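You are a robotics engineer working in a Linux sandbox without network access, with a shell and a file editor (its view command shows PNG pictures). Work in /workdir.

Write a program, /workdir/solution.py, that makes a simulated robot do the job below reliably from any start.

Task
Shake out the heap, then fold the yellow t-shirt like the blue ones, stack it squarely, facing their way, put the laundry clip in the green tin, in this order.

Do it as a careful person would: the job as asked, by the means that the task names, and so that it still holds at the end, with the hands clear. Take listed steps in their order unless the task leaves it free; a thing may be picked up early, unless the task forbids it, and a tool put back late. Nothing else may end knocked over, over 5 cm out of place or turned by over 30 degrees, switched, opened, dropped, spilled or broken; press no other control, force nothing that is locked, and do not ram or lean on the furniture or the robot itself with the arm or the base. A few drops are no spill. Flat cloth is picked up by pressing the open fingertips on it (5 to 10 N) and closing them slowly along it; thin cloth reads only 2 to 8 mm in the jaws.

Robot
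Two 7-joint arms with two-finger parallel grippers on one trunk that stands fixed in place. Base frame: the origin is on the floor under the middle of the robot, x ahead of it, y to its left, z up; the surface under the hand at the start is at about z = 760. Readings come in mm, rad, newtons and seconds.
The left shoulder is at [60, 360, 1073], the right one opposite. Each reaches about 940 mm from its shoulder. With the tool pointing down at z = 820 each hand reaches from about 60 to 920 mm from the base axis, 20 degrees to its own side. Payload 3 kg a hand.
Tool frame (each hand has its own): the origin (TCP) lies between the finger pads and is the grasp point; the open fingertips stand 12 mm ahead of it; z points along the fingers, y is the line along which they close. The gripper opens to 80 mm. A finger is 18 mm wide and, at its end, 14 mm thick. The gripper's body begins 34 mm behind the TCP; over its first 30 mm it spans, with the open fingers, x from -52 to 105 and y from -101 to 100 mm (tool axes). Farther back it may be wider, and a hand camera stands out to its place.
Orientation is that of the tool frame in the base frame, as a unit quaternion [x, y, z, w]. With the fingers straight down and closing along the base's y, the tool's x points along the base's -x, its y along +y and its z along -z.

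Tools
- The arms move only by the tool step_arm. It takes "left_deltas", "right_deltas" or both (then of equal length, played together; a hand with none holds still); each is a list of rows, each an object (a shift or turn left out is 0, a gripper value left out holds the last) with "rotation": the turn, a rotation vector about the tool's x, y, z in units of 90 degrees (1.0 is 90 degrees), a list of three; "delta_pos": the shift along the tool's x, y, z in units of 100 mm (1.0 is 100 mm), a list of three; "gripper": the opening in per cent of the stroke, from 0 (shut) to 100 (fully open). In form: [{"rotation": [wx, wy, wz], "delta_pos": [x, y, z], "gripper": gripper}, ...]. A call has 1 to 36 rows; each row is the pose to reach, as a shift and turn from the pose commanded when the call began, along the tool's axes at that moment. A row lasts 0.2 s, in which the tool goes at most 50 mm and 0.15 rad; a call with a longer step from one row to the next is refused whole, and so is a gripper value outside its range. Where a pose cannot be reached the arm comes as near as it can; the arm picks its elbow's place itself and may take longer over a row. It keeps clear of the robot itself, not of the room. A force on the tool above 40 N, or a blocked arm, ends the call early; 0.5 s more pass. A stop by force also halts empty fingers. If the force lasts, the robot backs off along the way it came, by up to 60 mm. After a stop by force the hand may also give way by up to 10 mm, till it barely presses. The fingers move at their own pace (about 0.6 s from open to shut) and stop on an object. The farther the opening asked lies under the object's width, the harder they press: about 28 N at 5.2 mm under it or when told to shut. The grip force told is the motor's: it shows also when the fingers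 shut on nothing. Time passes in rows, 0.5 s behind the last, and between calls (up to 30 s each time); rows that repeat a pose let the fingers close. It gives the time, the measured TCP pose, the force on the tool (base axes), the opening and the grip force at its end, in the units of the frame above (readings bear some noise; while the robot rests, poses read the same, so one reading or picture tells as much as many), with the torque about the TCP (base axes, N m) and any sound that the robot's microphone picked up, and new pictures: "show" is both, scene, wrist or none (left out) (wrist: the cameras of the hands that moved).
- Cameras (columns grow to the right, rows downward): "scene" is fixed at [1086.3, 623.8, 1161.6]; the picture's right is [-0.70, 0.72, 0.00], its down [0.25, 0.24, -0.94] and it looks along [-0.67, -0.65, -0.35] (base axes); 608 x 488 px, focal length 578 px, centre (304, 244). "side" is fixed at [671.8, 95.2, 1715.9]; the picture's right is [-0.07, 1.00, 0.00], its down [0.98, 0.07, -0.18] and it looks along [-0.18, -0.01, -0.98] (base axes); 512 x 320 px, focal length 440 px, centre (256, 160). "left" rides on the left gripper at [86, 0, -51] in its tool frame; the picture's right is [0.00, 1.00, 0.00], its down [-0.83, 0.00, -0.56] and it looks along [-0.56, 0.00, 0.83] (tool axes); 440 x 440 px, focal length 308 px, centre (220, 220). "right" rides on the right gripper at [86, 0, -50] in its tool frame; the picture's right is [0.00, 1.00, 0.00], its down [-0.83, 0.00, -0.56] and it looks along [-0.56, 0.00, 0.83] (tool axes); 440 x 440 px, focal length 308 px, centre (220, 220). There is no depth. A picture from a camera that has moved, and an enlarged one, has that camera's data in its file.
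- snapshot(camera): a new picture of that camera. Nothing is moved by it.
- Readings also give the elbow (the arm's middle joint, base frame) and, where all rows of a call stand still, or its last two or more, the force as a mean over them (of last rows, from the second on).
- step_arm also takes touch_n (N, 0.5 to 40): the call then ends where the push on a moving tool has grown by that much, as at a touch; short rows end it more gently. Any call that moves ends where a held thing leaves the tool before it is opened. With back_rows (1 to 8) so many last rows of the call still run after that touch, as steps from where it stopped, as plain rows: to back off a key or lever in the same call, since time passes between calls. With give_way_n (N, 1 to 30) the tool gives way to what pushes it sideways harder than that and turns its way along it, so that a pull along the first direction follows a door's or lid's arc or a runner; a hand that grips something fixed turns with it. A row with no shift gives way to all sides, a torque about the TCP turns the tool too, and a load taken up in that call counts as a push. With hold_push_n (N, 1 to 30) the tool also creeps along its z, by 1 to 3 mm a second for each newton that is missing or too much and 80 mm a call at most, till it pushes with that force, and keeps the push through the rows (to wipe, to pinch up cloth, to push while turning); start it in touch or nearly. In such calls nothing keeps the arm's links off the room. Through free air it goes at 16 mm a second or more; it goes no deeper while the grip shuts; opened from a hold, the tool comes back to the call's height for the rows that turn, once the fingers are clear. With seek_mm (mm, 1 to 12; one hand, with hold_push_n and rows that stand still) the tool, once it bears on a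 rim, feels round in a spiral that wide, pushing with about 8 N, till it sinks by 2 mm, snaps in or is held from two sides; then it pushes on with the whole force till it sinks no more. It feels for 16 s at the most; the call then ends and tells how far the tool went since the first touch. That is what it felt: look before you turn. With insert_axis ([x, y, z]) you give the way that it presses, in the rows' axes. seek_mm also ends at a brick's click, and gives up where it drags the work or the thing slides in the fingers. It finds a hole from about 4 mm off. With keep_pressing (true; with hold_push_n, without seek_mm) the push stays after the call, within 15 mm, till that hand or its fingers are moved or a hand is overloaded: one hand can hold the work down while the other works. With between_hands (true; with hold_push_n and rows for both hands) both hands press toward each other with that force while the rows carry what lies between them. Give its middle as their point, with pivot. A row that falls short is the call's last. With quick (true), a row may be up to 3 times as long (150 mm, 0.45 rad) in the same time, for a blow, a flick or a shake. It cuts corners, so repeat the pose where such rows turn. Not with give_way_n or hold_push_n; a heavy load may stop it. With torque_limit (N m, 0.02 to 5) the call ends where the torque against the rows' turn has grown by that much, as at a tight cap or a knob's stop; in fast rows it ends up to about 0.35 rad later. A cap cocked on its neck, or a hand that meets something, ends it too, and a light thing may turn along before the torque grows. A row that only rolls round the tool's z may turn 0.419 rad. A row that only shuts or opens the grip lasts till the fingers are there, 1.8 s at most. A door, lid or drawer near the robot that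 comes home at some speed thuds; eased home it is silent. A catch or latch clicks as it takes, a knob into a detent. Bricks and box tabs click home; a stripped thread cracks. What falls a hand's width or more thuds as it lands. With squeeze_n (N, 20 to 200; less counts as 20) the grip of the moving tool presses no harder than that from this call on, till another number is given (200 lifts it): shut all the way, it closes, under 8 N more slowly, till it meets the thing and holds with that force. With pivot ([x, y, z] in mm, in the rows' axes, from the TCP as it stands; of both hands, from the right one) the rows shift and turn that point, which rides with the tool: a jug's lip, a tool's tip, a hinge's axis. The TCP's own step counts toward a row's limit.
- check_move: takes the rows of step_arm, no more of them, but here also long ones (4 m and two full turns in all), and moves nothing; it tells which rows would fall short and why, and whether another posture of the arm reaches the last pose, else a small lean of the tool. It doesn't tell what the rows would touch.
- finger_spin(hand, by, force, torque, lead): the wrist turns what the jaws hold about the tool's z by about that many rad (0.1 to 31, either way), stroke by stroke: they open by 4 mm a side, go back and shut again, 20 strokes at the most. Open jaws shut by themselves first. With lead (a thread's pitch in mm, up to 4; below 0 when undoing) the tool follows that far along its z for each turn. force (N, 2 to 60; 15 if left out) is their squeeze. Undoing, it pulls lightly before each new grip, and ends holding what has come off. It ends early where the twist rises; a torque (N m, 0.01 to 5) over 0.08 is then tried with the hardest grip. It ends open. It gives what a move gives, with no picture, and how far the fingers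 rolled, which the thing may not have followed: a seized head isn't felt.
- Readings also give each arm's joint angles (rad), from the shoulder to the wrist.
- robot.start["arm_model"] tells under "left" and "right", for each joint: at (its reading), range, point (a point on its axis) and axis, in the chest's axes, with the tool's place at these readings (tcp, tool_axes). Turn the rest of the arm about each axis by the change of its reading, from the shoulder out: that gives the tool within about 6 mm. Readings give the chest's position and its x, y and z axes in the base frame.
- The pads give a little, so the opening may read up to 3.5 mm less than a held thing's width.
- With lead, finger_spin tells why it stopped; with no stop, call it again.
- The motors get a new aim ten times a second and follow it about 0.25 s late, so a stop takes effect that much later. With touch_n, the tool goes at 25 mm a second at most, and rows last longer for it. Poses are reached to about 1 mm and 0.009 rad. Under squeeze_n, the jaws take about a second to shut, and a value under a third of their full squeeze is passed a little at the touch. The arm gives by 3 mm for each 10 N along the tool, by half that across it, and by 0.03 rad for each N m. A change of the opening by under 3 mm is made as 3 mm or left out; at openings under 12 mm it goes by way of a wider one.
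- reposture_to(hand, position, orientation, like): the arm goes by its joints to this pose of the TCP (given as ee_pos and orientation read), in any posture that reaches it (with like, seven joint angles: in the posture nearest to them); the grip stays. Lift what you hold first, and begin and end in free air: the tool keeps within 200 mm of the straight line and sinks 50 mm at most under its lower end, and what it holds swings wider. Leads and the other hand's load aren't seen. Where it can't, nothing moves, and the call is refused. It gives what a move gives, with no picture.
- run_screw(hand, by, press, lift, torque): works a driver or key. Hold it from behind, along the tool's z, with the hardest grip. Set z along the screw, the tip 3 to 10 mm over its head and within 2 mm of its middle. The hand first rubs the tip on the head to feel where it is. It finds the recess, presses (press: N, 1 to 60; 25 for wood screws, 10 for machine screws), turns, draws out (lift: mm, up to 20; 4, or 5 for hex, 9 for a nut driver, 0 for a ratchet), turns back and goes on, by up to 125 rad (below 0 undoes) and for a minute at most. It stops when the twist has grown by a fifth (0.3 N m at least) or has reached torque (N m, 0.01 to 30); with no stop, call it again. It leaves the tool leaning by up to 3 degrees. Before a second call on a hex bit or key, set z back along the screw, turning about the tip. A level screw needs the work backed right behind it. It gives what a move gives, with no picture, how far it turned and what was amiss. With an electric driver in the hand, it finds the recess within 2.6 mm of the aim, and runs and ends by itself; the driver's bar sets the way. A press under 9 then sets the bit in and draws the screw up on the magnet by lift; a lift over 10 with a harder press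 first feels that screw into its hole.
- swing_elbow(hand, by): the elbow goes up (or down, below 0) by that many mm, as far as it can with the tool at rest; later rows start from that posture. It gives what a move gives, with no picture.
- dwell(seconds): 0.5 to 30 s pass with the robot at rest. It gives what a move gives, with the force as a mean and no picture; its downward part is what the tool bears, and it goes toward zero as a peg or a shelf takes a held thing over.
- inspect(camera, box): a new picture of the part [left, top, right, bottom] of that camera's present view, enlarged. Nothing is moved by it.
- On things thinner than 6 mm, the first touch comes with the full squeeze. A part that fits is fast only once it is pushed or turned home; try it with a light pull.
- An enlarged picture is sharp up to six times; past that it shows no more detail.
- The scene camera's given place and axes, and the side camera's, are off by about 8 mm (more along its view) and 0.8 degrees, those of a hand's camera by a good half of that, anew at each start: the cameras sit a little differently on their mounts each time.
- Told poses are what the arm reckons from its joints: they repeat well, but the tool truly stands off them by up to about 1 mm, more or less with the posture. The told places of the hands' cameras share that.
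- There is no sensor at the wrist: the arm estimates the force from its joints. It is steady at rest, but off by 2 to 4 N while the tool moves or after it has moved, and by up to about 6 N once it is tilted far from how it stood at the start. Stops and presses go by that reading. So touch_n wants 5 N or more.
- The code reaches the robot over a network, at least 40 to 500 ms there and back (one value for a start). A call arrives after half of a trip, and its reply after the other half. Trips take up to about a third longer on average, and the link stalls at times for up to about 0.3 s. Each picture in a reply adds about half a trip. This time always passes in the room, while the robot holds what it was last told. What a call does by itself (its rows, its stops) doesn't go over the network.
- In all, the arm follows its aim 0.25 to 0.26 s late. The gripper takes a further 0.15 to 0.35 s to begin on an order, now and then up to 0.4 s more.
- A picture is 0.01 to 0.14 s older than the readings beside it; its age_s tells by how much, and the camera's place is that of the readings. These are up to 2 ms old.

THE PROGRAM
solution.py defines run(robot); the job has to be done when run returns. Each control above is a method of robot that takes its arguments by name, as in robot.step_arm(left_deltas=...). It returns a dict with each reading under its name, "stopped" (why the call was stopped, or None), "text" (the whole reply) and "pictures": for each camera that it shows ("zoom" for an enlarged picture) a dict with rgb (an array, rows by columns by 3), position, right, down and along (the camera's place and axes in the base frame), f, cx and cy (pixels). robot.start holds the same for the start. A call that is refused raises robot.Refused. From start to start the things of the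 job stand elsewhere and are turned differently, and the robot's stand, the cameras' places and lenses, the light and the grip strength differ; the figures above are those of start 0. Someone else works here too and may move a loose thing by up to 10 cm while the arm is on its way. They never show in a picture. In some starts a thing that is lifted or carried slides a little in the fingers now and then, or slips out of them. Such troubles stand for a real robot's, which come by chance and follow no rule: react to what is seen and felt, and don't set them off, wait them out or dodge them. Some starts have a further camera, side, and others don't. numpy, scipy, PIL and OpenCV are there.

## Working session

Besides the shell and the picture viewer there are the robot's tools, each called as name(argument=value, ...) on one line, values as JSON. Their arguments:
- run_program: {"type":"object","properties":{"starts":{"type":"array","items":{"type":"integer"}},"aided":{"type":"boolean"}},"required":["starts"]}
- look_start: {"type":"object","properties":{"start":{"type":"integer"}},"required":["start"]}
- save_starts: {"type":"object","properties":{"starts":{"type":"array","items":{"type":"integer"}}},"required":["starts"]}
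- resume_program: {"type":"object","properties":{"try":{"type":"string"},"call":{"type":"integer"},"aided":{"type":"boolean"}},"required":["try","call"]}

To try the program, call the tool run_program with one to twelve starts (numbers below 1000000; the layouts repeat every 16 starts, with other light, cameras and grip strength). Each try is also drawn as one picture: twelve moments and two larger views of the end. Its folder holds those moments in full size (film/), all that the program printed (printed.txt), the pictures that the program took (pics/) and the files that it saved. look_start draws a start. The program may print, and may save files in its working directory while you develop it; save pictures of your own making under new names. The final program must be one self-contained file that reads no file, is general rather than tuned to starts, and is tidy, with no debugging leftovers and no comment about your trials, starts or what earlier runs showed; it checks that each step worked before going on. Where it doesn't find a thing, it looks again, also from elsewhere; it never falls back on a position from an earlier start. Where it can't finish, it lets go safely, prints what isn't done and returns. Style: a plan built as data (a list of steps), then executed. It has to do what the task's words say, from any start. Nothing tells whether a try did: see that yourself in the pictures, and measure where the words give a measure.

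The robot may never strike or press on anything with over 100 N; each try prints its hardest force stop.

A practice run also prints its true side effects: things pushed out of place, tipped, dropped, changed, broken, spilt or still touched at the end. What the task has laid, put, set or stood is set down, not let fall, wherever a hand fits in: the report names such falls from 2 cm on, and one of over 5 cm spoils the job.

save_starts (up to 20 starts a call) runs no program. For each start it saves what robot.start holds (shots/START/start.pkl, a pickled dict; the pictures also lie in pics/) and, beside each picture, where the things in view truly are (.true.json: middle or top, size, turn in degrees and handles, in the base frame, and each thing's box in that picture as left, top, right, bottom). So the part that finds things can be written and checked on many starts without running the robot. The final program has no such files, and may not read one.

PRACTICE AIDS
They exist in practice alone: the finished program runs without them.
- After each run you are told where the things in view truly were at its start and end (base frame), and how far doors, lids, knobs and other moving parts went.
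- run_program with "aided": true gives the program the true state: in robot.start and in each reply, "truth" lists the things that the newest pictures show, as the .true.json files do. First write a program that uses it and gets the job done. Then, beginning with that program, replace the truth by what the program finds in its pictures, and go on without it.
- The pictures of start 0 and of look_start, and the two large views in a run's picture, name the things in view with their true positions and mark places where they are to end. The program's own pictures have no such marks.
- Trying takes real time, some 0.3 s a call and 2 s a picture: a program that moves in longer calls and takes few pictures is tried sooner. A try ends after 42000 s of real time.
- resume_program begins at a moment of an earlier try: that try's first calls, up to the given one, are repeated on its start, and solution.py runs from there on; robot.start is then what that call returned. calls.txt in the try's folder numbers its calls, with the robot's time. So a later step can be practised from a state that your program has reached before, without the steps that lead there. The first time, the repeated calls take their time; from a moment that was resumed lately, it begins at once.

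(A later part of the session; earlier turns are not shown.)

```bash
cd /workdir && cat dev/f2.py
```

```text
# ---------------------------------------------------------------- seeing

CELL = 2.0
TRAY_SIZE = (270, 240, 9)
PILE_SIZE = (229, 189, 46)
BASKET_SIZE = (220, 270, 60)
TIN_SIZE = (120, 80, 30)
CLIP_SIZE = (80, 22, 16)

# The shirt's own frame has its origin in the big pad of the paw print and its x axis toward the collar.
COLLAR_TIP = 203
BODY_HALF_WIDTH = 158
PAW = [(0, 0, 23), (25, 40, 9), (48, 14, 9), (48, -14, 9), (25, -40, 9)]

COLOURS = {
    "yellow": lambda red, yellow: (yellow - red > 0.42) & (red > 0.03),
    "pale yellow": lambda red, yellow: yellow - red > 0.3,
    "blue": lambda red, yellow: (red < 0.0) & (yellow < 0.04),
    "green": lambda red, yellow: (red < 0.0) & (yellow > 0.08),
    "red": lambda red, yellow: (red > 0.5) & (red - yellow > 0.25),
}


def tones(picture):
    """The logs of red over green, of green over blue, and of green."""
    r, g, b = np.moveaxis(np.log(cv2.GaussianBlur(picture["rgb"].astype(np.float32), (0, 0), 0.8) + 2.0), -1, 0)
    return r - g, g - b, g


def patches(mask, least=0):
    """The connected parts of a mask, the largest first."""
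    labels, count = ndimage.label(mask)
    areas = np.bincount(labels.ravel())[1:]
    return [labels == k + 1 for k in np.argsort(-areas) if areas[k] >= least]


def coloured(picture, colour):
    return ndimage.binary_opening(COLOURS[colour](*tones(picture)[:2]), np.ones((2, 2)))


def shirt_in(picture):
    """The largest patch of yellow cloth, with its print filled in."""
    found = patches(ndimage.binary_opening(coloured(picture, "yellow"), np.ones((3, 3))), 200)
    return ndimage.binary_fill_holes(found[0]) if found else np.zeros(picture["rgb"].shape[:2], bool)


def print_spots(picture):
    """How many brown spots there are with cloth all round them."""
    red, yellow, green = tones(picture)
    cloth = yellow - red > 0.32
    count = 0
    for spot in patches(ndimage.binary_opening((yellow - red < 0.24) & (red > 0.3), iterations=2), 60):
        ring = ndimage.binary_dilation(spot, iterations=10) & ~ndimage.binary_dilation(spot, iterations=5)
        inside = not (spot[[0, -1]].any() or spot[:, [0, -1]].any())
        count += inside and cloth[ring].mean() > 0.8 and np.median(green[spot]) < np.median(green[ring]) - 0.3
    return count


class Map:
    """A top view of part of the table: rows run along x, columns along y."""

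    def __init__(self, centre, half_x, half_y):
        self.corner = np.array([centre[0] - half_x, centre[1] - half_y], float)
        steps = [np.arange(0, 2 * half, CELL) for half in (half_x, half_y)]
        self.xy = self.corner + np.stack(np.meshgrid(*steps, indexing="ij"), -1)

    def pixels(self, picture, z):
        ray = np.dstack([self.xy, np.full(self.xy.shape[:2], z)]) - picture["position"]
        depth = np.maximum(ray @ picture["along"], 1.0)
        return [(picture[centre] - 0.5 + picture["f"] * (ray @ picture[axis]) / depth).astype(np.float32)
                for centre, axis in (("cx", "right"), ("cy", "down"))]

    def lay(self, picture, image, z):
        """An image from the picture's camera, as it would lie on the plane at height z; 0 out of view."""
        return cv2.remap(image.astype(np.float32), *self.pixels(picture, z), cv2.INTER_LINEAR)

    def seen(self, picture, z):
        return self.lay(picture, np.ones(picture["rgb"].shape[:2]), z) > 0.99

    def at(self, values, points):
        cells = np.rint((np.asarray(points)[..., :2] - self.corner) / CELL).astype(int)
        return values[tuple(np.moveaxis(np.clip(cells, 0, np.array(values.shape) - 1), -1, 0))]

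    def fit(self, values, pattern, yaws, near, within):
        """The place where a pattern matches the values best, and the mean value that it finds there."""
        weights = pattern.weights
        far = np.linalg.norm(self.xy - np.asarray(near)[:2], axis=2) > within
        best = (-np.inf, None)
        for yaw in yaws:
            turn = cv2.getRotationMatrix2D((len(weights) // 2,) * 2, float(yaw), 1.0)
            kernel = cv2.warpAffine(weights, turn, weights.shape)
            match = cv2.filter2D(values.astype(np.float32), -1, kernel, borderType=cv2.BORDER_CONSTANT)
            match[far] = -np.inf
            cell = np.unravel_index(np.argmax(match), match.shape)
            if match[cell] > best[0]:
                best = (float(match[cell]), Place(level(self.xy[cell]), float(yaw)))
        return best[1], best[0] / np.abs(weights).sum()


class Pattern:
    """Weights that are positive just inside an outline and negative just outside it."""

    def __init__(self, radius):
        steps = np.arange(-int(radius / CELL), int(radius / CELL) + 1) * CELL
        self.xy = np.stack(np.meshgrid(steps, steps, indexing="ij"), -1)
        self.weights = np.zeros(self.xy.shape[:2], np.float32)

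    def edges(self, corners, width, weight=1.0):
        """Adds a line through corners that run clockwise round the thing, seen from above."""
        for a, b in zip(np.array(corners, float), np.array(corners[1:], float)):
            way = unit(b - a)
            along, inward = (self.xy - a) @ way, (self.xy - a) @ [way[1], -way[0]]
            band = (along >= 0) & (along < np.linalg.norm(b - a))
            self.weights += weight * band * np.clip(inward / CELL, -1, 1) * np.clip(1.5 - 1.5 * np.abs(inward) / width, 0, 1)
        return self

    def spots(self, spots, weight):
        """Adds round holes (x, y, radius), each of the same weight."""
        for x, y, radius in spots:
            distance = np.linalg.norm(self.xy - [x, y], axis=2)
            hole, ring = distance < radius - 2, np.abs(distance - radius - 5) < 3
            self.weights += weight * (ring / ring.sum() - hole / hole.sum())
        return self


def rectangle(size, width):
    x, y = size[0] / 2, size[1] / 2
    return Pattern(np.hypot(x, y) + 2 * width).edges([(x, y), (x, -y), (-x, -y), (-x, y), (x, y)], width)


def find_coloured(picture, near, colour, size, slack):
    """A patch of this colour and of about this size, with its x axis along its length."""
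    area = Map(near, 260, 330)
    top = TABLE + size[2]
    seen = ndimage.binary_erosion(area.seen(picture, top), iterations=2)
    mask = ndimage.binary_closing(area.lay(picture, coloured(picture, colour), top) > 0.5, iterations=3)
    for patch in patches(mask, 0.3 * size[0] * size[1] / CELL ** 2):
        centre, sides, angle = cv2.minAreaRect(area.xy[patch].astype(np.float32))
        if seen[patch].all() and np.abs(np.sort(sides)[::-1] - size[:2]).max() < slack:
            return Place(level(centre), nearest(angle + 90 * (sides[1] > sides[0]), -45))
    return None


def find_clip(picture, near):
    return find_coloured(picture, near, "red", CLIP_SIZE, 22)


def find_tin(picture, near):
    return find_coloured(picture, near, "green", TIN_SIZE, 28)


def find_pile(picture, near):
    return find_coloured(picture, near, "blue", PILE_SIZE, 50)


def find_tray(picture, near, table_edge):
    """The tray is of a warmer brown than the table; the blue shirts count as part of it, its near end the most."""
    red, yellow, _ = tones(picture)
    area = Map(near, 300, 300)
    top = TABLE + TRAY_SIZE[2]
    blue = area.lay(picture, ndimage.binary_dilation(coloured(picture, "blue"), iterations=3), top) > 0.5
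    shirt = area.lay(picture, ndimage.binary_dilation(shirt_in(picture), iterations=6), top) > 0.5
    open_view = area.seen(picture, top) & (area.xy[..., 0] > table_edge + 2) & ~shirt
    warmth = area.lay(picture, red + yellow, top)
    warmth = np.clip((warmth - np.percentile(warmth[open_view & ~blue], 35)) / 0.2 - 1, -1, 1)
    values = np.where(blue, 1, warmth) * open_view
    outline = rectangle(TRAY_SIZE, 8)
    outline.weights[outline.xy[..., 0] > -50] *= 0.3
    place, score = area.fit(values, outline, np.arange(-40, 41, 4), near, 130)
    place, score = area.fit(values, outline, place.yaw + np.arange(-3, 3.1, 0.75), place.centre, 20)
    note('tray score',round(score,2))  #dbg
    return place if score > 0.25 else None


def find_basket(picture, near):
    """The basket's rim is brighter and warmer than what lies round it."""
    area = Map(near, 260, 330)
    top = TABLE + BASKET_SIZE[2]
    image = sum(tones(picture))
    values = area.lay(picture, image - np.median(image), top)
    place, score = area.fit(values, rectangle(BASKET_SIZE, 7), np.arange(-14, 15, 2), near, 150)
    note('basket score',round(score,3))  #dbg
    return place if score > 0.04 else None


def find_table_edge(picture):
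    """The x of the table's front edge, where the warm brown of the floor ends."""
    area = Map(picture["position"] + 104 * X, 100, 200)
    red, yellow, _ = tones(picture)
    profile = np.median(area.lay(picture, red + yellow, TABLE), axis=1)
    drop = profile[:-4] - profile[4:]
    return float(area.xy[2 + np.argmax(drop), 0, 0]) if drop.max() > 0.08 else None


def hangs_across(pictures, start, end):
    """Whether sloping cloth, which looks paler than flat cloth, covers a line on the table."""
    area = Map(start, 20, apart(start, end) + 20)
    cloth = np.max([area.lay(p, coloured(p, "pale yellow"), TABLE + 4) for p in pictures], axis=0) > 0.5
    return area.at(cloth, np.linspace(start, end, 40)).mean() > 0.75


class Cloth:
    """The shirt on the plane at height z, where all the pictures agree on it."""

    def __init__(self, pictures, centre, z, table_edge, least=2000):
        self.map = area = Map(centre, 300, 340)
        views = [np.where(area.seen(p, z), area.lay(p, shirt_in(p), z), np.nan) for p in pictures]
        self.mask = np.fmin.reduce(views) > 0.5
        self.points = area.xy[self.mask]
        if len(self.points) < least:
            raise Trouble("the shirt is not in view")
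        self.on_table = area.xy[..., 0] > table_edge + 4
        plain = np.mean([area.lay(p, coloured(p, "yellow"), z) for p in pictures], axis=0) * self.mask
        self.values = (2 * plain - 1) * self.on_table

    def share(self, start, end):
        """How much of a line lies on the cloth."""
        return self.map.at(self.mask, np.linspace(start, end, 40)).mean()

    def extent(self, start, way):
        """How far the cloth goes on from a point."""
        steps = np.arange(0, 330, CELL)
        return float(steps[np.argmin(self.map.at(self.mask, start + steps[:, None] * way))])

    def tip(self, yaw):
        """The point that lies farthest this way."""
        return self.points[np.argmax(self.points @ heading(yaw)[:2])]

    def outer_tips(self):
        """The two points that lie farthest apart across the table, by the hand on whose side they are."""
        yaw = max(range(50, 131, 5), key=lambda yaw: np.ptp(self.points @ heading(yaw)[:2]))
        return {"left": self.tip(yaw), "right": self.tip(yaw + 180)}

    def hold_near(self, tip, yaw, gap, margin, hand_fits):
        """The place nearest to a tip, turned by about this yaw, where both fingers land well on the cloth."""
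        inside = ndimage.distance_transform_edt(self.mask & self.on_table) * CELL
        spots = self.map.xy[inside > 0]
        best = (np.inf, None)
        for turn in range(-40, 41, 10) if len(spots) else ():
            finger = heading(yaw + turn + 90)[:2] * (gap / 2 + 7)
            room = np.minimum(self.map.at(inside, spots + finger), self.map.at(inside, spots - finger))
            cost = np.linalg.norm(spots - tip, axis=1) + 6 * np.maximum(0, margin - room) + 0.15 * abs(turn)
            on_table = self.map.at(self.on_table, spots + finger) & self.map.at(self.on_table, spots - finger)
            cost[~(on_table & hand_fits(spots, yaw + turn))] = np.inf
            if cost.min() < best[0]:
                best = (cost.min(), Place(level(spots[np.argmin(cost)]), yaw + turn))
        if best[1] is None:
            raise Trouble("the shirt is out of reach")
        return best[1]

    def hem(self):
        """The middle of a straight near edge as wide as the body, with x into the cloth, and its length."""
        yaw = 0.0
        near = self.points[self.points[:, 0] < self.points[:, 0].min() + 130]
        for _ in range(2):
            left, right = (level(near[np.argmax(near @ heading(yaw + 135 * side)[:2])]) for side in (1, -1))
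            yaw = bearing(left - right) - 90
        hem, half = Place((left + right) / 2, yaw), apart(left, right) / 2
        straight = self.share(hem.at(22, half - 20), hem.at(22, 20 - half)) > 0.9 and \
            self.share(hem.at(-28, half), hem.at(-28, -half)) < 0.1
        note('hem',hem,half*2,straight)  #dbg
        return (hem, 2 * half) if straight and 137 < half < 169 and abs(yaw) < 30 else None

    def face(self, yaws, least):
        """The shirt's own frame, if the print shows and the collar points about one of these ways."""
        paw = Pattern(70).spots(PAW, 1.0)
        place, score = self.map.fit(self.values, paw, [yaw + turn for yaw in yaws for turn in range(-30, 31, 5)],
                                    self.points.mean(0), 220)
        note('paw',place,round(score,2))  #dbg
        if score < least:
            return None
        body = Pattern(265).spots(PAW, 200.0)
        body.edges([(-190, BODY_HALF_WIDTH), (10, BODY_HALF_WIDTH)], 14)
        body.edges([(10, -BODY_HALF_WIDTH), (-190, -BODY_HALF_WIDTH)], 14)
        place = self.map.fit(self.values, body, place.yaw + np.arange(-5, 5.1), place.centre, 5)[0]
        for turn in (0, -6, 6, -12, 12):
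            collar = self.collar(Place(place.centre, place.yaw + turn))
            if collar is not None:
                return Place(place.centre, nearest(bearing(collar - place.centre), place.yaw))
        return place

    def collar(self, shirt):
        """The middle between the two points of the collar, if they stand out."""
        ahead, left = shirt.local(self.points).T
        tips = [self.points[np.argmax(ahead - 0.1 * np.abs(left - v) - 1000 * (np.abs(left - v) > 24))] for v in (50, -50)]
        middle = level(np.mean(tips, axis=0))
        fits = abs(apart(*tips) - 102) < 16 and abs(apart(middle, shirt.centre) - COLLAR_TIP) < 20
        note('collar',middle,apart(*tips),apart(middle, shirt.centre),fits)  #dbg
        return middle if fits else None
```

```bash
cd /workdir && sed -n 1,330p dev/f3.py
```

```text
# ---------------------------------------------------------------- the job

SIZES = {"clip": CLIP_SIZE, "tin": TIN_SIZE, "pile": PILE_SIZE, "tray": TRAY_SIZE}
SEARCH_SPOTS = [(760, 330), (760, 560), (760, 100), (760, -130), (700, 760)]
FARTHEST_PINCH = 800
FARTHEST_DOCK = 305
SHAKES = 8
CROSS_FOLD = 28
PACKET_HALF_WIDTH = 88
PILE_TOP = TABLE + PILE_SIZE[2]
PATS = [(-88, -45), (-88, 40), (0, 55), (0, -55)]


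class Job:
    def __init__(self, robot):
        self.arms = Arms(robot)
        self.camera_error = np.zeros(2)
        self.places = {}
        self.home = {}
        self.edge = self.dock = self.fold_line = self.shirt = None

    @property
    def rim(self):
        """The y of the basket's left rim."""
        return self.places["basket"].at(0, BASKET_SIZE[1] / 2)[1]

    @property
    def lane(self):
        """The y of the middle of the free table between the basket and the tray."""
        left = self.places["tray"].at(-TRAY_SIZE[0] / 2, -TRAY_SIZE[1] / 2)[1]
        return max((self.rim + left) / 2, left - 225)

    # Looking

    def picture(self, hand):
        picture = dict(self.arms.view(hand))
        if hand == "left":
            picture["position"] = picture["position"] - self.arms.axes(hand)[:, :2] @ self.camera_error
        return picture

    def clear(self, hands=HANDS):
        """A waypoint that takes the hands straight up, above all things on the table."""
        return {hand: to(level(self.arms.aim[hand], max(self.arms.aim[hand][2], TABLE + 150))) for hand in hands}

    def take_pictures(self, poses):
        self.arms.play(self.clear(poses), poses, PAUSE, step=90, turn=0.3, quick=True, show="wrist")
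        self.arms.unwind()

    def look(self, hand, p, yaw=0.0, pitch=0.0):
        """A picture with the hand at this pose; the other hand makes room."""
        other = OTHER[hand]
        aside = p[1] - SIDE[hand] * max(400, SIDE[hand] * (p[1] - self.arms.aim[other][1]))
        self.take_pictures({hand: to(p, yaw, pitch, 0, 80), other: to([560, aside, 1100], 0, 0, 0, 80)})
        return self.picture(hand)

    def peer(self, spot, height, yaw=0.0, hand="left"):
        """A slanting picture with the spot in its middle."""
        return self.look(hand, level(spot, TABLE + height) - heading(yaw) * (0.68 * height - 52), yaw)

    def view_pile(self):
        """A picture from straight above the pile."""
        mark('overlook')  #dbg
        return self.look("left", self.places["tray"].at(0, 0, PILE_TOP + 340) - tool_axes(-90, -34) @ CAMERA, -90, -34)

    def find(self, name, picture, near):
        if name == "tray":
            return find_tray(picture, near, self.edge)
        return {"clip": find_clip, "tin": find_tin, "pile": find_pile}[name](picture, near)

    def search(self, name):
        """Looks along the table from high up till the thing shows, and notes what else is in view."""
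        last = [self.places[name].centre] if name in self.places else []
        for spot in last + SEARCH_SPOTS:
            picture = self.peer(spot, 360)
            self.edge = self.edge or find_table_edge(picture)
            wanted = {"clip", "tin", "pile"} - set(self.places) | {name}
            found = {thing: self.find(thing, picture, spot) for thing in wanted}
            self.places.update({thing: place for thing, place in found.items() if place})
            if found[name]:
                return
        raise Trouble(f"the {name} is not in view")

    def locate(self, name, yaw=0.0):
        """Where the thing is now, from a close look."""
        for attempt in range(3):
            if attempt or name not in self.places:
                self.search(name)
            last = self.places[name]
            spot = last.at(-100) if name == "tray" else last.centre
            place = self.find(name, self.peer(spot, 200 + SIZES[name][2], yaw), last.centre)
            if place:
                self.places[name] = place
                compare(self, name, place)  #dbg
                return place
        raise Trouble(f"the {name} is not in view")

    def view_shirt(self, cameras=("left",), z=TABLE + 4, free=HANDS):
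        """Looks at the shirt from above; a hand that is not free holds on."""
        mark('look')  #dbg
        poses = pair(level(self.shirt, 1080), 330, grip=80)
        self.take_pictures({hand: poses[hand] for hand in free})
        cloth = Cloth([self.picture(hand) for hand in cameras], self.shirt, z, self.edge)
        self.shirt = cloth.points.mean(0)
        return cloth

    def find_shirt(self):
        for spot in [(760, 0), (760, -300), (760, 300)]:
            area = Map(spot, 260, 330)
            picture = self.peer(spot, 360, hand="right")
            cloth = area.lay(picture, shirt_in(picture), TABLE + 40) > 0.5
            if cloth.sum() * CELL ** 2 > 12000:
                return area.xy[cloth].mean(0)
        raise Trouble("the shirt is not in view")

    def calibrate(self):
        """Looks at the tin from two sides, which tells how far the left camera sits off its told place."""
        for _ in range(2):
            (first, a), (second, b) = [(self.locate("tin", yaw).centre[:2], self.arms.axes("left")[:2, :2])
                                       for yaw in (0, -90)]
            error = np.linalg.solve(a - b, first - second)
            note('camera error', error.round(1))  #dbg
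            if np.linalg.norm(error) < 20:
                self.camera_error += error
                return

    def survey(self):
        self.shirt = self.find_shirt()
        beside = self.shirt - [10, 340]
        basket = find_basket(self.peer(beside, 400, hand="right"), beside)
        self.places["basket"] = basket or Place(level(beside - [0, 300]), 0.0)
        compare(self, 'basket', self.places["basket"])  #dbg
        self.search("pile")
        if self.edge is None:
            raise Trouble("the table's edge is not in view")
        self.calibrate()
        self.places["tray"] = self.places["pile"]
        self.home["tray"] = self.locate("tray")
        self.fold_line = max(self.rim + 32, -125)
        self.dock = Place(np.array([self.edge + 132, self.fold_line + 380, 0]), 10.0)
        note('edge', self.edge, 'rim', self.rim, 'fold', self.fold_line, 'shirt', self.shirt)  #dbg

    # The clip, the tin and the tray

    def carry_clip(self, goal, floor):
        """Takes the clip and sets it down at the goal, on a floor this far above the table."""
        arms = self.arms
        clip = self.locate("clip")
        yaw = nearest(clip.yaw, -45)
        mark('over clip')  #dbg
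        arms.fly({"left": to(clip.at(0, 0, TABLE + 110), yaw, grip=50)}, PAUSE, show="wrist")
        seen = find_clip(self.picture("left"), clip.centre)
        if not seen or apart(seen.centre, clip.centre) > 12:
            raise Trouble("the clip has moved")
        arms.go({"left": to(seen.at(0, 0, TABLE + 36))}, step=40)
        arms.go({"left": to(seen.at(0, 0, TABLE + 17))}, step=10, touch_n=10)
        mark('clip')  #dbg
        arms.go({"left": to(grip=0)})
        if not 10 < arms.opening("left") < 28:
            raise Trouble("the clip is not in the fingers")
        arms.go({"left": to(seen.at(0, 0, TABLE + 62))}, {"left": to(goal.at(0, 0, TABLE + 62), nearest(goal.yaw, -45))})
        arms.play({"left": to(goal.at(0, 0, TABLE + 18 + floor))}, step=10, touch_n=10)
        if arms.opening("left") < 10:
            raise Trouble("the clip has slipped out")
        arms.go({"left": to(grip=30)}, {"left": to(goal.at(0, 0, TABLE + 110))})
        self.places["clip"] = goal

    def shift_tin(self, goal):
        """Draws the tin along the table by its end wall, with the fingers inside it."""
        for _ in range(4):
            tin = self.locate("tin", -90)
            self.home.setdefault("tin", tin)
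            if apart(tin.centre, goal.centre) < 20:
                return
            end = np.sign(tin.local(goal.centre)[0])
            aim = Place(goal.centre, nearest(goal.yaw, tin.yaw))
            mark('tin')  #dbg
            self.arms.fly({"left": to(tin.at(20 * end, 0, TABLE + 90), tin.yaw, grip=22)},
                          paced({"left": to(tin.at(20 * end, 0, TABLE + 24))}, 25),
                          paced({"left": to(aim.at(45 * end, 0, TABLE + 24), aim.yaw)}, 20),
                          {"left": to(aim.at(35 * end, 0, TABLE + 26))}, {"left": to(aim.at(35 * end, 0, TABLE + 90))})
            self.places["tin"] = aim
        raise Trouble("the tin does not go where it should")

    def pull_tray(self, tray, goal):
        """Hooks both fingertips behind the tray's near rim, toward the side that it is to go to, and draws it."""
        arms = self.arms
        back, left = tray.local(goal.centre) * [-1, 1]
        left = np.clip(130 * left / max(back, 1), -48, 48)

        def at(place, ahead, height):
            return {"left": to(place.at(ahead, left, TABLE + height), place.yaw, 20, 0, 80)}

        arms.fly(at(tray, -180, 130), paced(at(tray, -156, 66), 40))
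        arms.go(paced(at(tray, -143, 32), 18), at(tray, -113, 28), PAUSE, at(tray, -122, 28), step=12)
        mark('hooked!')  #dbg
        arms.play(at(tray, -122, 20.5), step=5, touch_n=8)
        if arms.position("left")[2] < TABLE + 23:
            mark('slid!')  #dbg
            arms.go(at(goal, -122, 20.5), step=15)
            tray = goal
        arms.go(at(tray, -121, 32), at(tray, -160, 110))
        return tray

    def push_tray(self, tray, distance, yaw):
        """Pushes the tray ahead with both fingertips against the lowest shirt, turning it to the yaw on the way."""
        goal = Place(tray.centre + distance * heading((tray.yaw + yaw) / 2), yaw)
        left = np.clip(-170 * (yaw - tray.yaw) / distance, -35, 35)

        def at(place, ahead, height):
            return {"left": to(place.at(ahead, left, TABLE + height), place.yaw, 26, 0, 80)}

        self.arms.fly(at(tray, -180, 130), paced(at(tray, -156, 66), 40))
        mark('pushed!')  #dbg
        self.arms.go(paced(at(tray, -143, 32), 18), at(tray, -121, 28), at(tray, -115, 24), at(goal, -109, 24), step=15)
        self.arms.go(at(goal, -121, 32), at(goal, -160, 110))
        return goal

    def slide_tray(self, goal, slack):
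        """Pushes or pulls the tray till it stands at the goal; a way to the side takes a pull and a push."""
        for _ in range(6):
            tray = self.locate("tray")
            ahead, left = (goal.centre - tray.centre)[:2]
            if np.hypot(ahead, left) < slack and abs(tray.yaw - goal.yaw) < 0.6 * slack:
                return
            nearer = goal.centre - X * max(0, ahead + 0.7 * abs(left))
            if ahead > max(abs(left), 5):
                self.places["tray"] = self.push_tray(tray, ahead, goal.yaw)
            elif nearer[0] < self.dock.centre[0] - 12:
                self.places["tray"] = self.push_tray(tray, abs(left) + 10, goal.yaw)
            else:
                self.places["tray"] = self.pull_tray(tray, Place(nearer, goal.yaw))
        raise Trouble("the tray does not go where it should")

    def make_room(self):
        """Moves the tin out of the tray's way."""
        tin = self.places["tin"]
        free = max(self.dock.centre[1] + 260, self.home["tray"].centre[1] + 185)
        if tin.centre[1] < free:
            self.shift_tin(Place(np.array([tin.centre[0], free + 20, 0]), tin.yaw))

    def set_clip_aside(self):
        self.carry_clip(Place(np.array([self.edge + 90, self.places["tin"].centre[1] + 130, 0]), 0.0), 0)

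    def widen_lane(self):
        """Has the tray stand back from the shirt's room, and farther to the left than at first if need be."""
        goal = self.home["tray"]
        if goal.centre[1] < self.dock.centre[1] - 5:
            goal = Place(self.dock.centre + [63, 25, 0], 5.0)
        if apart(self.places["tray"].centre, goal.centre) > 10:
            self.slide_tray(goal, 30)

    def fetch_tray(self):
        self.slide_tray(self.dock, 18)

    def return_tray(self):
        home = self.home["tray"]
        self.slide_tray(Place(home.centre - 6 * X, home.yaw), 24)
        report(self)  #dbg

    def return_tin(self):
        if "tin" in self.home:
            self.shift_tin(self.home["tin"])

    def stow_clip(self):
        self.carry_clip(self.locate("tin", -90), 5)
        tin = self.locate("tin", -90)
        clip = find_clip(self.picture("left"), tin.centre)
        if not clip or not tin.covers(clip.centre, TIN_SIZE, -12):
            raise Trouble("the clip is not in the tin")

    # The shirt

    def camera_pitch(self, place, pitch):
        """The pitch, lessened till the camera of a hand that pinches here clears the basket and the pile."""
        while pitch > -12:
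            corners = place.at(0, 0, TABLE + 14) + CAMERA_CORNERS @ tool_axes(place.yaw, pitch).T
            if not any((self.places[name].covers(corners, size, margin) & (corners[:, 2] < TABLE + size[2] + 3)).any()
                       for name, size, margin in (("basket", BASKET_SIZE, 10), ("tray", PILE_SIZE, 2))):
                break
            pitch -= 1
        return pitch

    def off_basket(self, spots, yaw, margin=0):
        return keeps_off(spots, yaw, self.places["basket"], BASKET_SIZE, margin)

    def hand_fits(self, spots, yaw):
        """Whether a hand at these spots is well clear of the basket, the tray and the things at the back."""
        off_tray = ~self.places["tray"].covers(spots, TRAY_SIZE)
        return self.off_basket(spots, yaw, 11) & off_tray & (spots[..., 0] < FARTHEST_PINCH)

    def crowding(self, spot, yaw):
        """How far the right hand has to move in from this spot to keep off the basket."""
        for shift in range(0, 50, 2):
            if self.off_basket(spot + shift * heading(yaw), yaw):
                return shift
        raise Trouble("the shirt lies too near the basket")

    def pinch(self, holds, gap, force=7, pitch=(0, 0), feel=4, floor=TABLE):
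        """Presses the open fingertips on the cloth, feeling the last of the way, and closes them along it.

        A hand that gets nothing tries again, wider and harder.
        """
        if max(hold.centre[0] for hold in holds.values()) > FARTHEST_PINCH + 15:
            raise Trouble("the shirt is out of reach")
        pitches = {hand: self.camera_pitch(hold, wish) for (hand, hold), wish in zip(holds.items(), pitch)}
        note('pinch', holds, pitches)  #dbg

        def short_by(distance):
            return {hand: to(hold.at(0, 0, floor + 15) - distance * tool_axes(hold.yaw, pitches[hand])[:, 2],
                             hold.yaw, pitches[hand], 0, gap) for hand, hold in holds.items()}

        mark('over')  #dbg
        self.arms.fly(short_by(155), paced(short_by(64), 45), paced(short_by(feel), 10))
        for _ in range(3):
            mark('pinched!')  #dbg
            grips = [gap] * (5 + feel // 3) + [0]
            self.arms.go(*[{hand: to(grip=grip) for hand in holds} for grip in grips], hold_push_n=force)
            holds = {hand: hold for hand, hold in holds.items() if self.arms.opening(hand) < 1.5}
            if not holds:
                return
            note('TROUBLE again', list(holds))  #dbg
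            gap, force = gap + 6, force + 2
            self.arms.go(short_by(feel + 8), PAUSE, PAUSE, short_by(feel))
        raise Trouble("the fingers get no cloth")

    def check_hold(self):
        for hand in HANDS:
            if self.arms.opening(hand) < 0.8:
```

```bash
cd /workdir && sed -n 331,700p dev/f3.py; cat dev/fdbg.py; cat mk.sh
```

```text
                raise Trouble(f"the {hand} hand holds no cloth")

    def shake(self, stroke, times):
        mark('shaken!')  #dbg
        self.arms.go(*[self.arms.shifted(np.array(stroke) * k) for k in [1, 0] * times + [0]],
                     step=140, turn=0.43, quick=True)
        self.check_hold()

    def shake_and_trail(self):
        """Hangs the shirt taut between the hands, shakes it and trails it onto the table, still holding it.

        Tells how far to the left of the middle its tail comes to lie.
        """
        arms = self.arms

        def at(x, z, span):
            return pair([x, self.lane, z], span)

        span = min(arms.span(), 340)
        mark('hang')  #dbg
        arms.fly(arms.shifted(130 * Z), at(660, 1050, span), at(520, 1170, span), step=70)
        mark('widened')  #dbg
        taut = not arms.play(at(520, 1170, 378), step=15, touch_n=7)
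        self.check_hold()
        span = arms.span() - 14 * taut
        arms.go(at(520, 1170, span))
        self.shake((40, 0, -70), 3)
        mark('trail!')  #dbg
        arms.go(paced(at(self.edge - 58, 960, span), 80), at(680, 880, span), at(self.edge + 212, 900, span),
                step=55, quick=True, show="wrist")
        self.shirt = np.array([670, self.lane])
        cloth = Cloth([self.picture(hand) for hand in HANDS], self.shirt, TABLE + 4, self.edge, least=0)
        arms.go(at(self.edge + 252, 822, min(span, 250)))
        return cloth.tip(180)[1] - self.lane if len(cloth.points) else 0.0

    def take_tail(self, hand, cloth):
        """Pinches the nearest tip of the shirt with one hand, beside the other that holds on."""
        aim = self.arms.aim[OTHER[hand]]

        def fits(spots, yaw):
            return self.hand_fits(spots, yaw) & keeps_off(spots, yaw, Place(aim[:3], aim[3]), BODY_SIZE, 45)

        hold = cloth.hold_near(cloth.tip(180 - 20 * SIDE[hand]), -90 * SIDE[hand], 40, 7, fits)
        self.pinch({hand: hold}, 40, pitch=[10], feel=10)

    def shake_out(self):
        """Shakes the shirt by two of its tips and trails it onto the table, till its hem lies flat and nearest.

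        That takes a hold by both sleeves. With any other hold a free tip hangs lowest, and one hand changes over to it.
        """
        cloth = self.view_shirt(HANDS)
        holds = {hand: cloth.hold_near(tip, -90 * SIDE[hand], 40, 7, self.hand_fits)
                 for hand, tip in cloth.outer_tips().items()}
        if apart(holds["left"].centre, holds["right"].centre) < 125:
            self.pinch({"left": holds["left"]}, 40, pitch=[10], feel=28)
            self.lay_down(["left"])
            raise Trouble("the heap is too small for both hands")
        self.pinch(holds, 40, pitch=(10, 10), feel=28)
        hand = "right"
        for _ in range(SHAKES):
            hand = "left" if self.shake_and_trail() > 25 * SIDE[hand] else "right"
            self.arms.release([hand])
            cloth = self.view_shirt([hand], free=[hand])
            if cloth.hem():
                self.arms.release([OTHER[hand]])
                return
            note('STEP shake again', hand)  #dbg
            self.take_tail(hand, cloth)
        raise Trouble("the hem does not come to lie flat")

    def spread(self):
        """Hangs the shirt by the corners of its hem and lays it out toward the side that brings its front up."""
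        arms = self.arms
        found = self.view_shirt().hem()
        if not found:
            raise Trouble("the hem does not lie flat")
        hem, width = found
        inset = max(32, self.edge + 36 - hem.centre[0])
        reach = {hand: width / 2 - 18 for hand in HANDS}
        while self.places["tray"].covers(hem.at(inset + 32, reach["left"]), TRAY_SIZE, 16):
            reach["left"] -= 4
        reach["right"] -= self.crowding(hem.at(inset, -reach["right"]), hem.yaw + 90)
        span = min(sum(reach.values()) - 5, 258)

        def at(x, z):
            return pair([x, self.lane, z], span)

        self.pinch({hand: Place(hem.at(inset, SIDE[hand] * reach[hand]), hem.yaw - 90 * SIDE[hand]) for hand in HANDS}, 36)
        mark('hang')  #dbg
        arms.fly(arms.shifted(100 * Z), at(620, 1100), at(500, 1210), step=70)
        self.shake((40, 0, -60), 2)
        mark('trail!')  #dbg
        arms.go(paced(at(self.edge - 58, 990), 80), at(680, 915), at(765, 920), step=55, quick=True, show="wrist")
        self.check_hold()
        pictures = [self.picture(hand) for hand in HANDS]
        if sum(map(print_spots, pictures)) >= 3:
            mark('forward!')  #dbg
            arms.go(at(808, 895), at(815, 815))
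        elif not hangs_across(pictures, (self.edge + 25, self.lane - 110), (self.edge + 25, self.lane + 110)):
            raise Trouble("the shirt does not hang by its hem")
        else:
            mark('lifted!')  #dbg
            arms.fly(at(780, 1060), at(862, 1185), PAUSE, step=60)
            mark('draped!')  #dbg
            arms.go(at(862, 1150), at(460, 800))
        self.shirt = np.array([690, self.lane])
        arms.release(["left"])
        if not self.view_shirt(free=["left"]).face((0, 180), 0.75):
            raise Trouble("the shirt does not lie face up")
        arms.release(["right"])

    def fold_across(self):
        """Lifts the shirt by a ridge across its waist, turns it and lays it down with the collar to the left."""
        arms, cloth = self.arms, self.view_shirt()
        shirt = cloth.face((0, 180), 0.75)
        if not shirt:
            raise Trouble("the shirt's front does not show")
        waist = Place(shirt.at(-CROSS_FOLD), nearest(shirt.yaw, 0))
        reach = {hand: cloth.extent(waist.centre, heading(waist.yaw + 90 * SIDE[hand])) - 26 for hand in HANDS}
        note('shirt', shirt, reach)  #dbg
        if not all(105 < r < 165 for r in reach.values()):
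            raise Trouble("the shirt does not lie flat")
        reach = {hand: min(r, 136) for hand, r in reach.items()}
        reach["right"] -= self.crowding(waist.at(0, -reach["right"]), waist.yaw + 90)
        self.pinch({hand: Place(waist.at(0, SIDE[hand] * reach[hand]), waist.yaw - 90 * SIDE[hand]) for hand in HANDS}, 36)
        span = sum(reach.values())
        sense = -1 if np.cos(np.radians(shirt.yaw)) > 0 else 1
        x = self.edge + 102 + sense * (reach["left"] - reach["right"]) / 2

        def at(y, z, share=1.0, lean=1.0):
            pitch, tilt = (0, share * (20 - 5 * lean)), np.array([20, -30]) * min(1, 1.5 * share) * lean
            return pair([x, y, z], span, 90 * sense * share, pitch[::sense], tilt[::sense])

        mark('hang')  #dbg
        arms.fly(arms.shifted(50 * Z), at(self.lane, 1060, 0), step=55)
        self.shake((0, 0, -40), 1)
        start = self.fold_line + 240
        mark('turned!')  #dbg
        arms.go(*[at(self.lane + (start - self.lane) * k, 1060 - 55 * k, k) for k in (0.25, 0.5, 0.75, 1)], step=40)
        self.check_hold()
        mark('folded!')  #dbg
        arms.go(at(self.fold_line + 135, 900, lean=0.8), at(self.fold_line + 50, 825, lean=0.25),
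                paced(at(self.fold_line + 8, 796, lean=0.0), 25), step=40)
        arms.release(gap=40, lift=130)
        self.part()
        self.shirt = np.array([self.edge + 127, self.fold_line + 110])
        shirt = self.view_shirt(z=TABLE + 7).face([90], 0.45)
        if not shirt:
            raise Trouble("the folded shirt's front does not show")
        left_hold = shirt.at(150, -PACKET_HALF_WIDTH)[1]
        self.dock.centre[1] = np.clip(FARTHEST_DOCK, left_hold + 204, left_hold + 214)

    def part(self):
        """Takes the hands away from each other, each to its own side."""
        self.arms.fly({hand: to(aim[:3] + 170 * SIDE[hand] * Y + 60 * Z) for hand, aim in self.arms.aim.items()})

    def fold_onto_pile(self):
        """Lifts the shirt by a ridge along one side of the collar, and lays it to and fro on the pile."""
        pile = self.places["pile"] = find_pile(self.view_pile(), self.places["tray"].centre) or self.places["tray"]
        compare(self, 'pile', pile)  #dbg
        arms, cloth = self.arms, self.view_shirt(z=TABLE + 7)
        shirt = cloth.face([90], 0.45)
        if not shirt:
            raise Trouble("the shirt's front does not show")
        fold = 60 - cloth.extent(shirt.at(60, -PACKET_HALF_WIDTH), -heading(shirt.yaw))
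        note('half', shirt, fold)  #dbg
        along = {"left": 150, "right": min(fold + 22, 8)}
        along["right"] += self.crowding(shirt.at(along["right"], -PACKET_HALF_WIDTH), shirt.yaw)
        self.pinch({hand: Place(shirt.at(along[hand], -PACKET_HALF_WIDTH), shirt.yaw - 90 - 90 * SIDE[hand])
                    for hand in HANDS}, 60, 10, pitch=(15, 8), feel=10)
        span = along["left"] - along["right"]
        ahead = (sum(along.values()) - COLLAR_TIP - fold) / 2
        start = level(shirt.at(80), 1165)

        def over(lead, left, height, tilt=(12, -42), skew=0):
            return pair(pile.at(ahead + lead, left, PILE_TOP + height), span, 90 - pile.yaw - skew, (10, 24), tilt)

        def turning(k):
            return pair(start + k * (pile.at(ahead, -50, 1165) - start), span, (90 - pile.yaw) * k,
                        (15 - 5 * k, 15 + 9 * k), np.array([12, -42]) * min(1, 1.5 * k))

        mark('hang')  #dbg
        arms.go(arms.shifted(40 * Z), turning(0))
        self.shake((0, 0, -40), 1)
        mark('turned!')  #dbg
        arms.go(*[turning(k) for k in (0.25, 0.5, 0.75, 1)], PAUSE, step=35)
        self.check_hold()
        mark('apex!')  #dbg
        if not arms.play(over(11, -23, 320), over(11, 52, 235), over(11, 75, 190), step=30) and arms.now["stopped"]:
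            raise Trouble(arms.now["stopped"])
        mark('laid!')  #dbg
        arms.go(over(2, -51, 60, (5, -35), 3), paced(over(0, -69, 28, (0, -30), 3), 15), step=30)
        mark('released!')  #dbg
        arms.go({hand: to(grip=30) for hand in HANDS},
                paced(over(0, -85, 50, (0, -30), 3), 14), over(0, -103, 130, (0, -30), 3))
        self.part()
        self.shirt = pile.centre[:2]
        self.check_stack()

    def check_stack(self):
        """The shirt has to lie on the pile edge to edge, with its front up and its collar over theirs."""
        pile = self.places["pile"]
        cloth = Cloth([self.view_pile()], pile.centre, PILE_TOP + 22, self.edge)
        low, high = np.percentile(pile.local(cloth.points), [0.5, 99.5], axis=0)
        shirt = cloth.face([pile.yaw], 0.4)
        note('stack', low, high, shirt and (pile.local(shirt.at(100)), round(shirt.yaw - pile.yaw)))  #dbg
        report(self)  #dbg
        flush = np.abs(np.array([-low, high]) - np.array(PILE_SIZE[:2]) / 2).max() < 25
        if not (flush and shirt and abs(shirt.yaw - pile.yaw) < 15 and abs(pile.local(shirt.at(100))[1]) < 28):
            raise Trouble("the shirt does not lie squarely on the pile")

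    def pat_stack(self):
        """Presses the folds of the stacked shirt flat with the fingertips."""
        pile = self.places["pile"]

        def at(spot, height):
            return {"left": to(pile.at(*spot, PILE_TOP + height), pile.yaw, 0, 0, 30)}

        for spot in PATS:
            self.arms.fly(at(spot, 100), paced(at(spot, 62), 20))
            self.arms.play(at(spot, 25), step=10, touch_n=12)
            self.arms.go(at(spot, 95))
        self.check_stack()

    def clear_pile(self):
        """Takes a shirt that lies badly on the pile off it again."""
        pile = self.places["tray"]
        if pile.covers(self.shirt, TRAY_SIZE):
            cloth = Cloth([self.view_pile()], pile.centre, PILE_TOP + 22, self.edge)
            hold = cloth.hold_near(pile.at(50, -55)[:2], -90, 60, 20, self.off_basket)
            self.pinch({"left": hold}, 60, pitch=[10], feel=45, floor=PILE_TOP)
            self.lay_down(["left"])

    def lay_down(self, holding):
        """Lowers the shirt onto the free table; a single hand draws it out toward its own side."""
        arms = self.arms
        side = sum(SIDE[hand] for hand in holding)
        span = 330 if side else 170
        high = pair([610, self.lane - 260 * side, 1200], span)
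        low = pair([785, self.lane - 60 * side, TABLE + 70], span)
        arms.play({hand: to(level(aim, max(aim[2], 1200))) for hand, aim in arms.aim.items()})
        arms.play(high, {hand: low[hand] for hand in holding})
        arms.play({hand: to(grip=45) for hand in HANDS}, self.clear())
        self.shirt = np.array([690, self.lane])

    def recover(self):
        """Lays down what the hands hold aloft, opens them a little and takes them up."""
        arms = self.arms
        holding = [hand for hand, aim in arms.aim.items()
                   if 0.8 < arms.opening(hand) < 14 and (aim[2] > TABLE + 70 or aim[0] < self.edge)]
        if holding:
            self.lay_down(holding)
        arms.play({hand: to(grip=max(30, arms.opening(hand))) for hand in HANDS}, self.clear())


Step = namedtuple("Step", "name action tries back_to else_to", defaults=(3, None, None))

PLAN = [
    Step("find the things", Job.survey),
    Step("make room for the tray", Job.make_room, else_to="set the clip aside"),
    Step("set the clip aside", Job.set_clip_aside, else_to="clear the pile"),
    Step("clear the pile", Job.clear_pile, else_to="slide the pile back"),
    Step("make room for the shirt", Job.widen_lane, else_to="slide the pile back"),
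    Step("shake out the heap", Job.shake_out, 6, else_to="slide the pile back"),
    Step("spread the shirt face up", Job.spread, 6, "shake out the heap", "slide the pile back"),
    Step("fold the shirt across", Job.fold_across, 4, "shake out the heap", "slide the pile back"),
    Step("bring the pile near", Job.fetch_tray, else_to="slide the pile back"),
    Step("fold the shirt onto the pile", Job.fold_onto_pile, 3, "clear the pile", "slide the pile back"),
    Step("pat the shirt flat", Job.pat_stack, 1, else_to="slide the pile back"),
    Step("slide the pile back", Job.return_tray, else_to="put the tin back"),
    Step("put the tin back", Job.return_tin, else_to="put the clip in the tin"),
    Step("put the clip in the tin", Job.stow_clip),
]


def run(robot):
    """Carries out the plan. A step that fails is tried again from back_to; one that is given up leads to else_to."""
    job = Job(robot)
    setup(job)  #dbg
    names = [step.name for step in PLAN]
    failures = dict.fromkeys(names, 0)
    index = 0
    while index < len(PLAN):
        step = PLAN[index]
        note('STEP', step.name)  #dbg
        try:
            step.action(job)
            index += 1
        except (Trouble, robot.Refused) as trouble:
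            note('TROUBLE', trouble)  #dbg
            job.recover()
            failures[step.name] += 1
            if failures[step.name] < step.tries:
                index = names.index(step.back_to or step.name)
            else:
                onward = names.index(step.else_to) if step.else_to else len(PLAN)
                print(f"Not done: {', '.join(names[index:onward])} ({trouble})")
                index = onward


import time, sys
T0=time.time(); TAG=['']; TRUE={}
def note(*a):
    with open('log.txt','a') as f, np.printoptions(precision=1,suppress=True): print(*a,file=f)
def mark(t): TAG[0]=t
def learn(now):
    for t in now.get('truth') or []:
        TRUE['low' if t['name']=='folded blue t-shirt' and t['centre'][2]<790 else t['name']]=t
def log(b,tag):
    learn(b.now); I=lambda v:[int(round(x)) for x in v]; n=b.now
    note('%-9s t=%.1f real=%.0f'%(tag,n['time'],time.time()-T0),'L',I(b.position('left')),b.opening('left'),I(n['left_ft_force']),'R',I(b.position('right')),b.opening('right'),I(n['right_ft_force']), (n['stopped'] or '')[:110])
    t=[t for t in n.get('truth') or [] if t['name']=='yellow t-shirt']
    note('      own %s neck %s open %s top %s'%([I(c) for c in t[0]['own_corners']],I(t[0]['neck']),t[0]['lies_open'],t[0]['top_z']) if t and 'own_corners' in t[0] else '      -')
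    note('      j',[round(x,1) for x in n['left_joint angles']],[round(x,1) for x in n['right_joint angles']])
    for l in n['text'].split('\n'):
        if 'reach' in l or 'short' in l or 'sound' in l or 'left the' in l: note('      !',l[:200])
_play=Arms.play
def play_logged(self,*a,**k):
    tag=TAG[0]; TAG[0]=''
    if tag.endswith('!'): k['show']='both'; tag=tag[:-1]
    if not tag:
        f=sys._getframe(1)
        while f.f_code.co_name in('go','fly'): f=f.f_back
        tag='.'+f.f_code.co_name
    r=_play(self,*a,**k); log(self,tag+('' if r else ' FAIL')); return r
Arms.play=play_logged
def compare(job,name,place):
    t=TRUE.get({'pile':'folded blue t-shirt','clip':'laundry clip','tin':'green tin','tray':'flat wooden tray','basket':'shallow wicker basket'}[name])
    note('   seen',name,place.centre[:2],'%.1f'%place.yaw,*(('err',(place.centre-t['centre'])[:2],'%.1f'%nearest(place.yaw-t['yaw'],0,90)) if t else ()))
def report(job):
    job.arms.robot.snapshot(camera='scene')
    for n in ('yellow t-shirt','folded blue t-shirt','low','flat wooden tray'): note('   TRUE',TRUE.get(n))
def setup(job):
    learn(job.arms.now); s=job.arms.now
    k=int(s['left_ee_pos'][0]*10)+int(s['right_ee_pos'][0]*10); job.k=k
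    note('var',k)
#!/bin/bash
# mk.sh dev | final
cd /workdir/dev
if [ "$1" = final ]; then cat f1.py f2.py f3.py | grep -v '#dbg' > /workdir/solution.py; else cat f1.py f2.py f3.py fdbg.py ${2:-} > /workdir/solution.py; fi
python3 -m py_compile /workdir/solution.py && echo built
```

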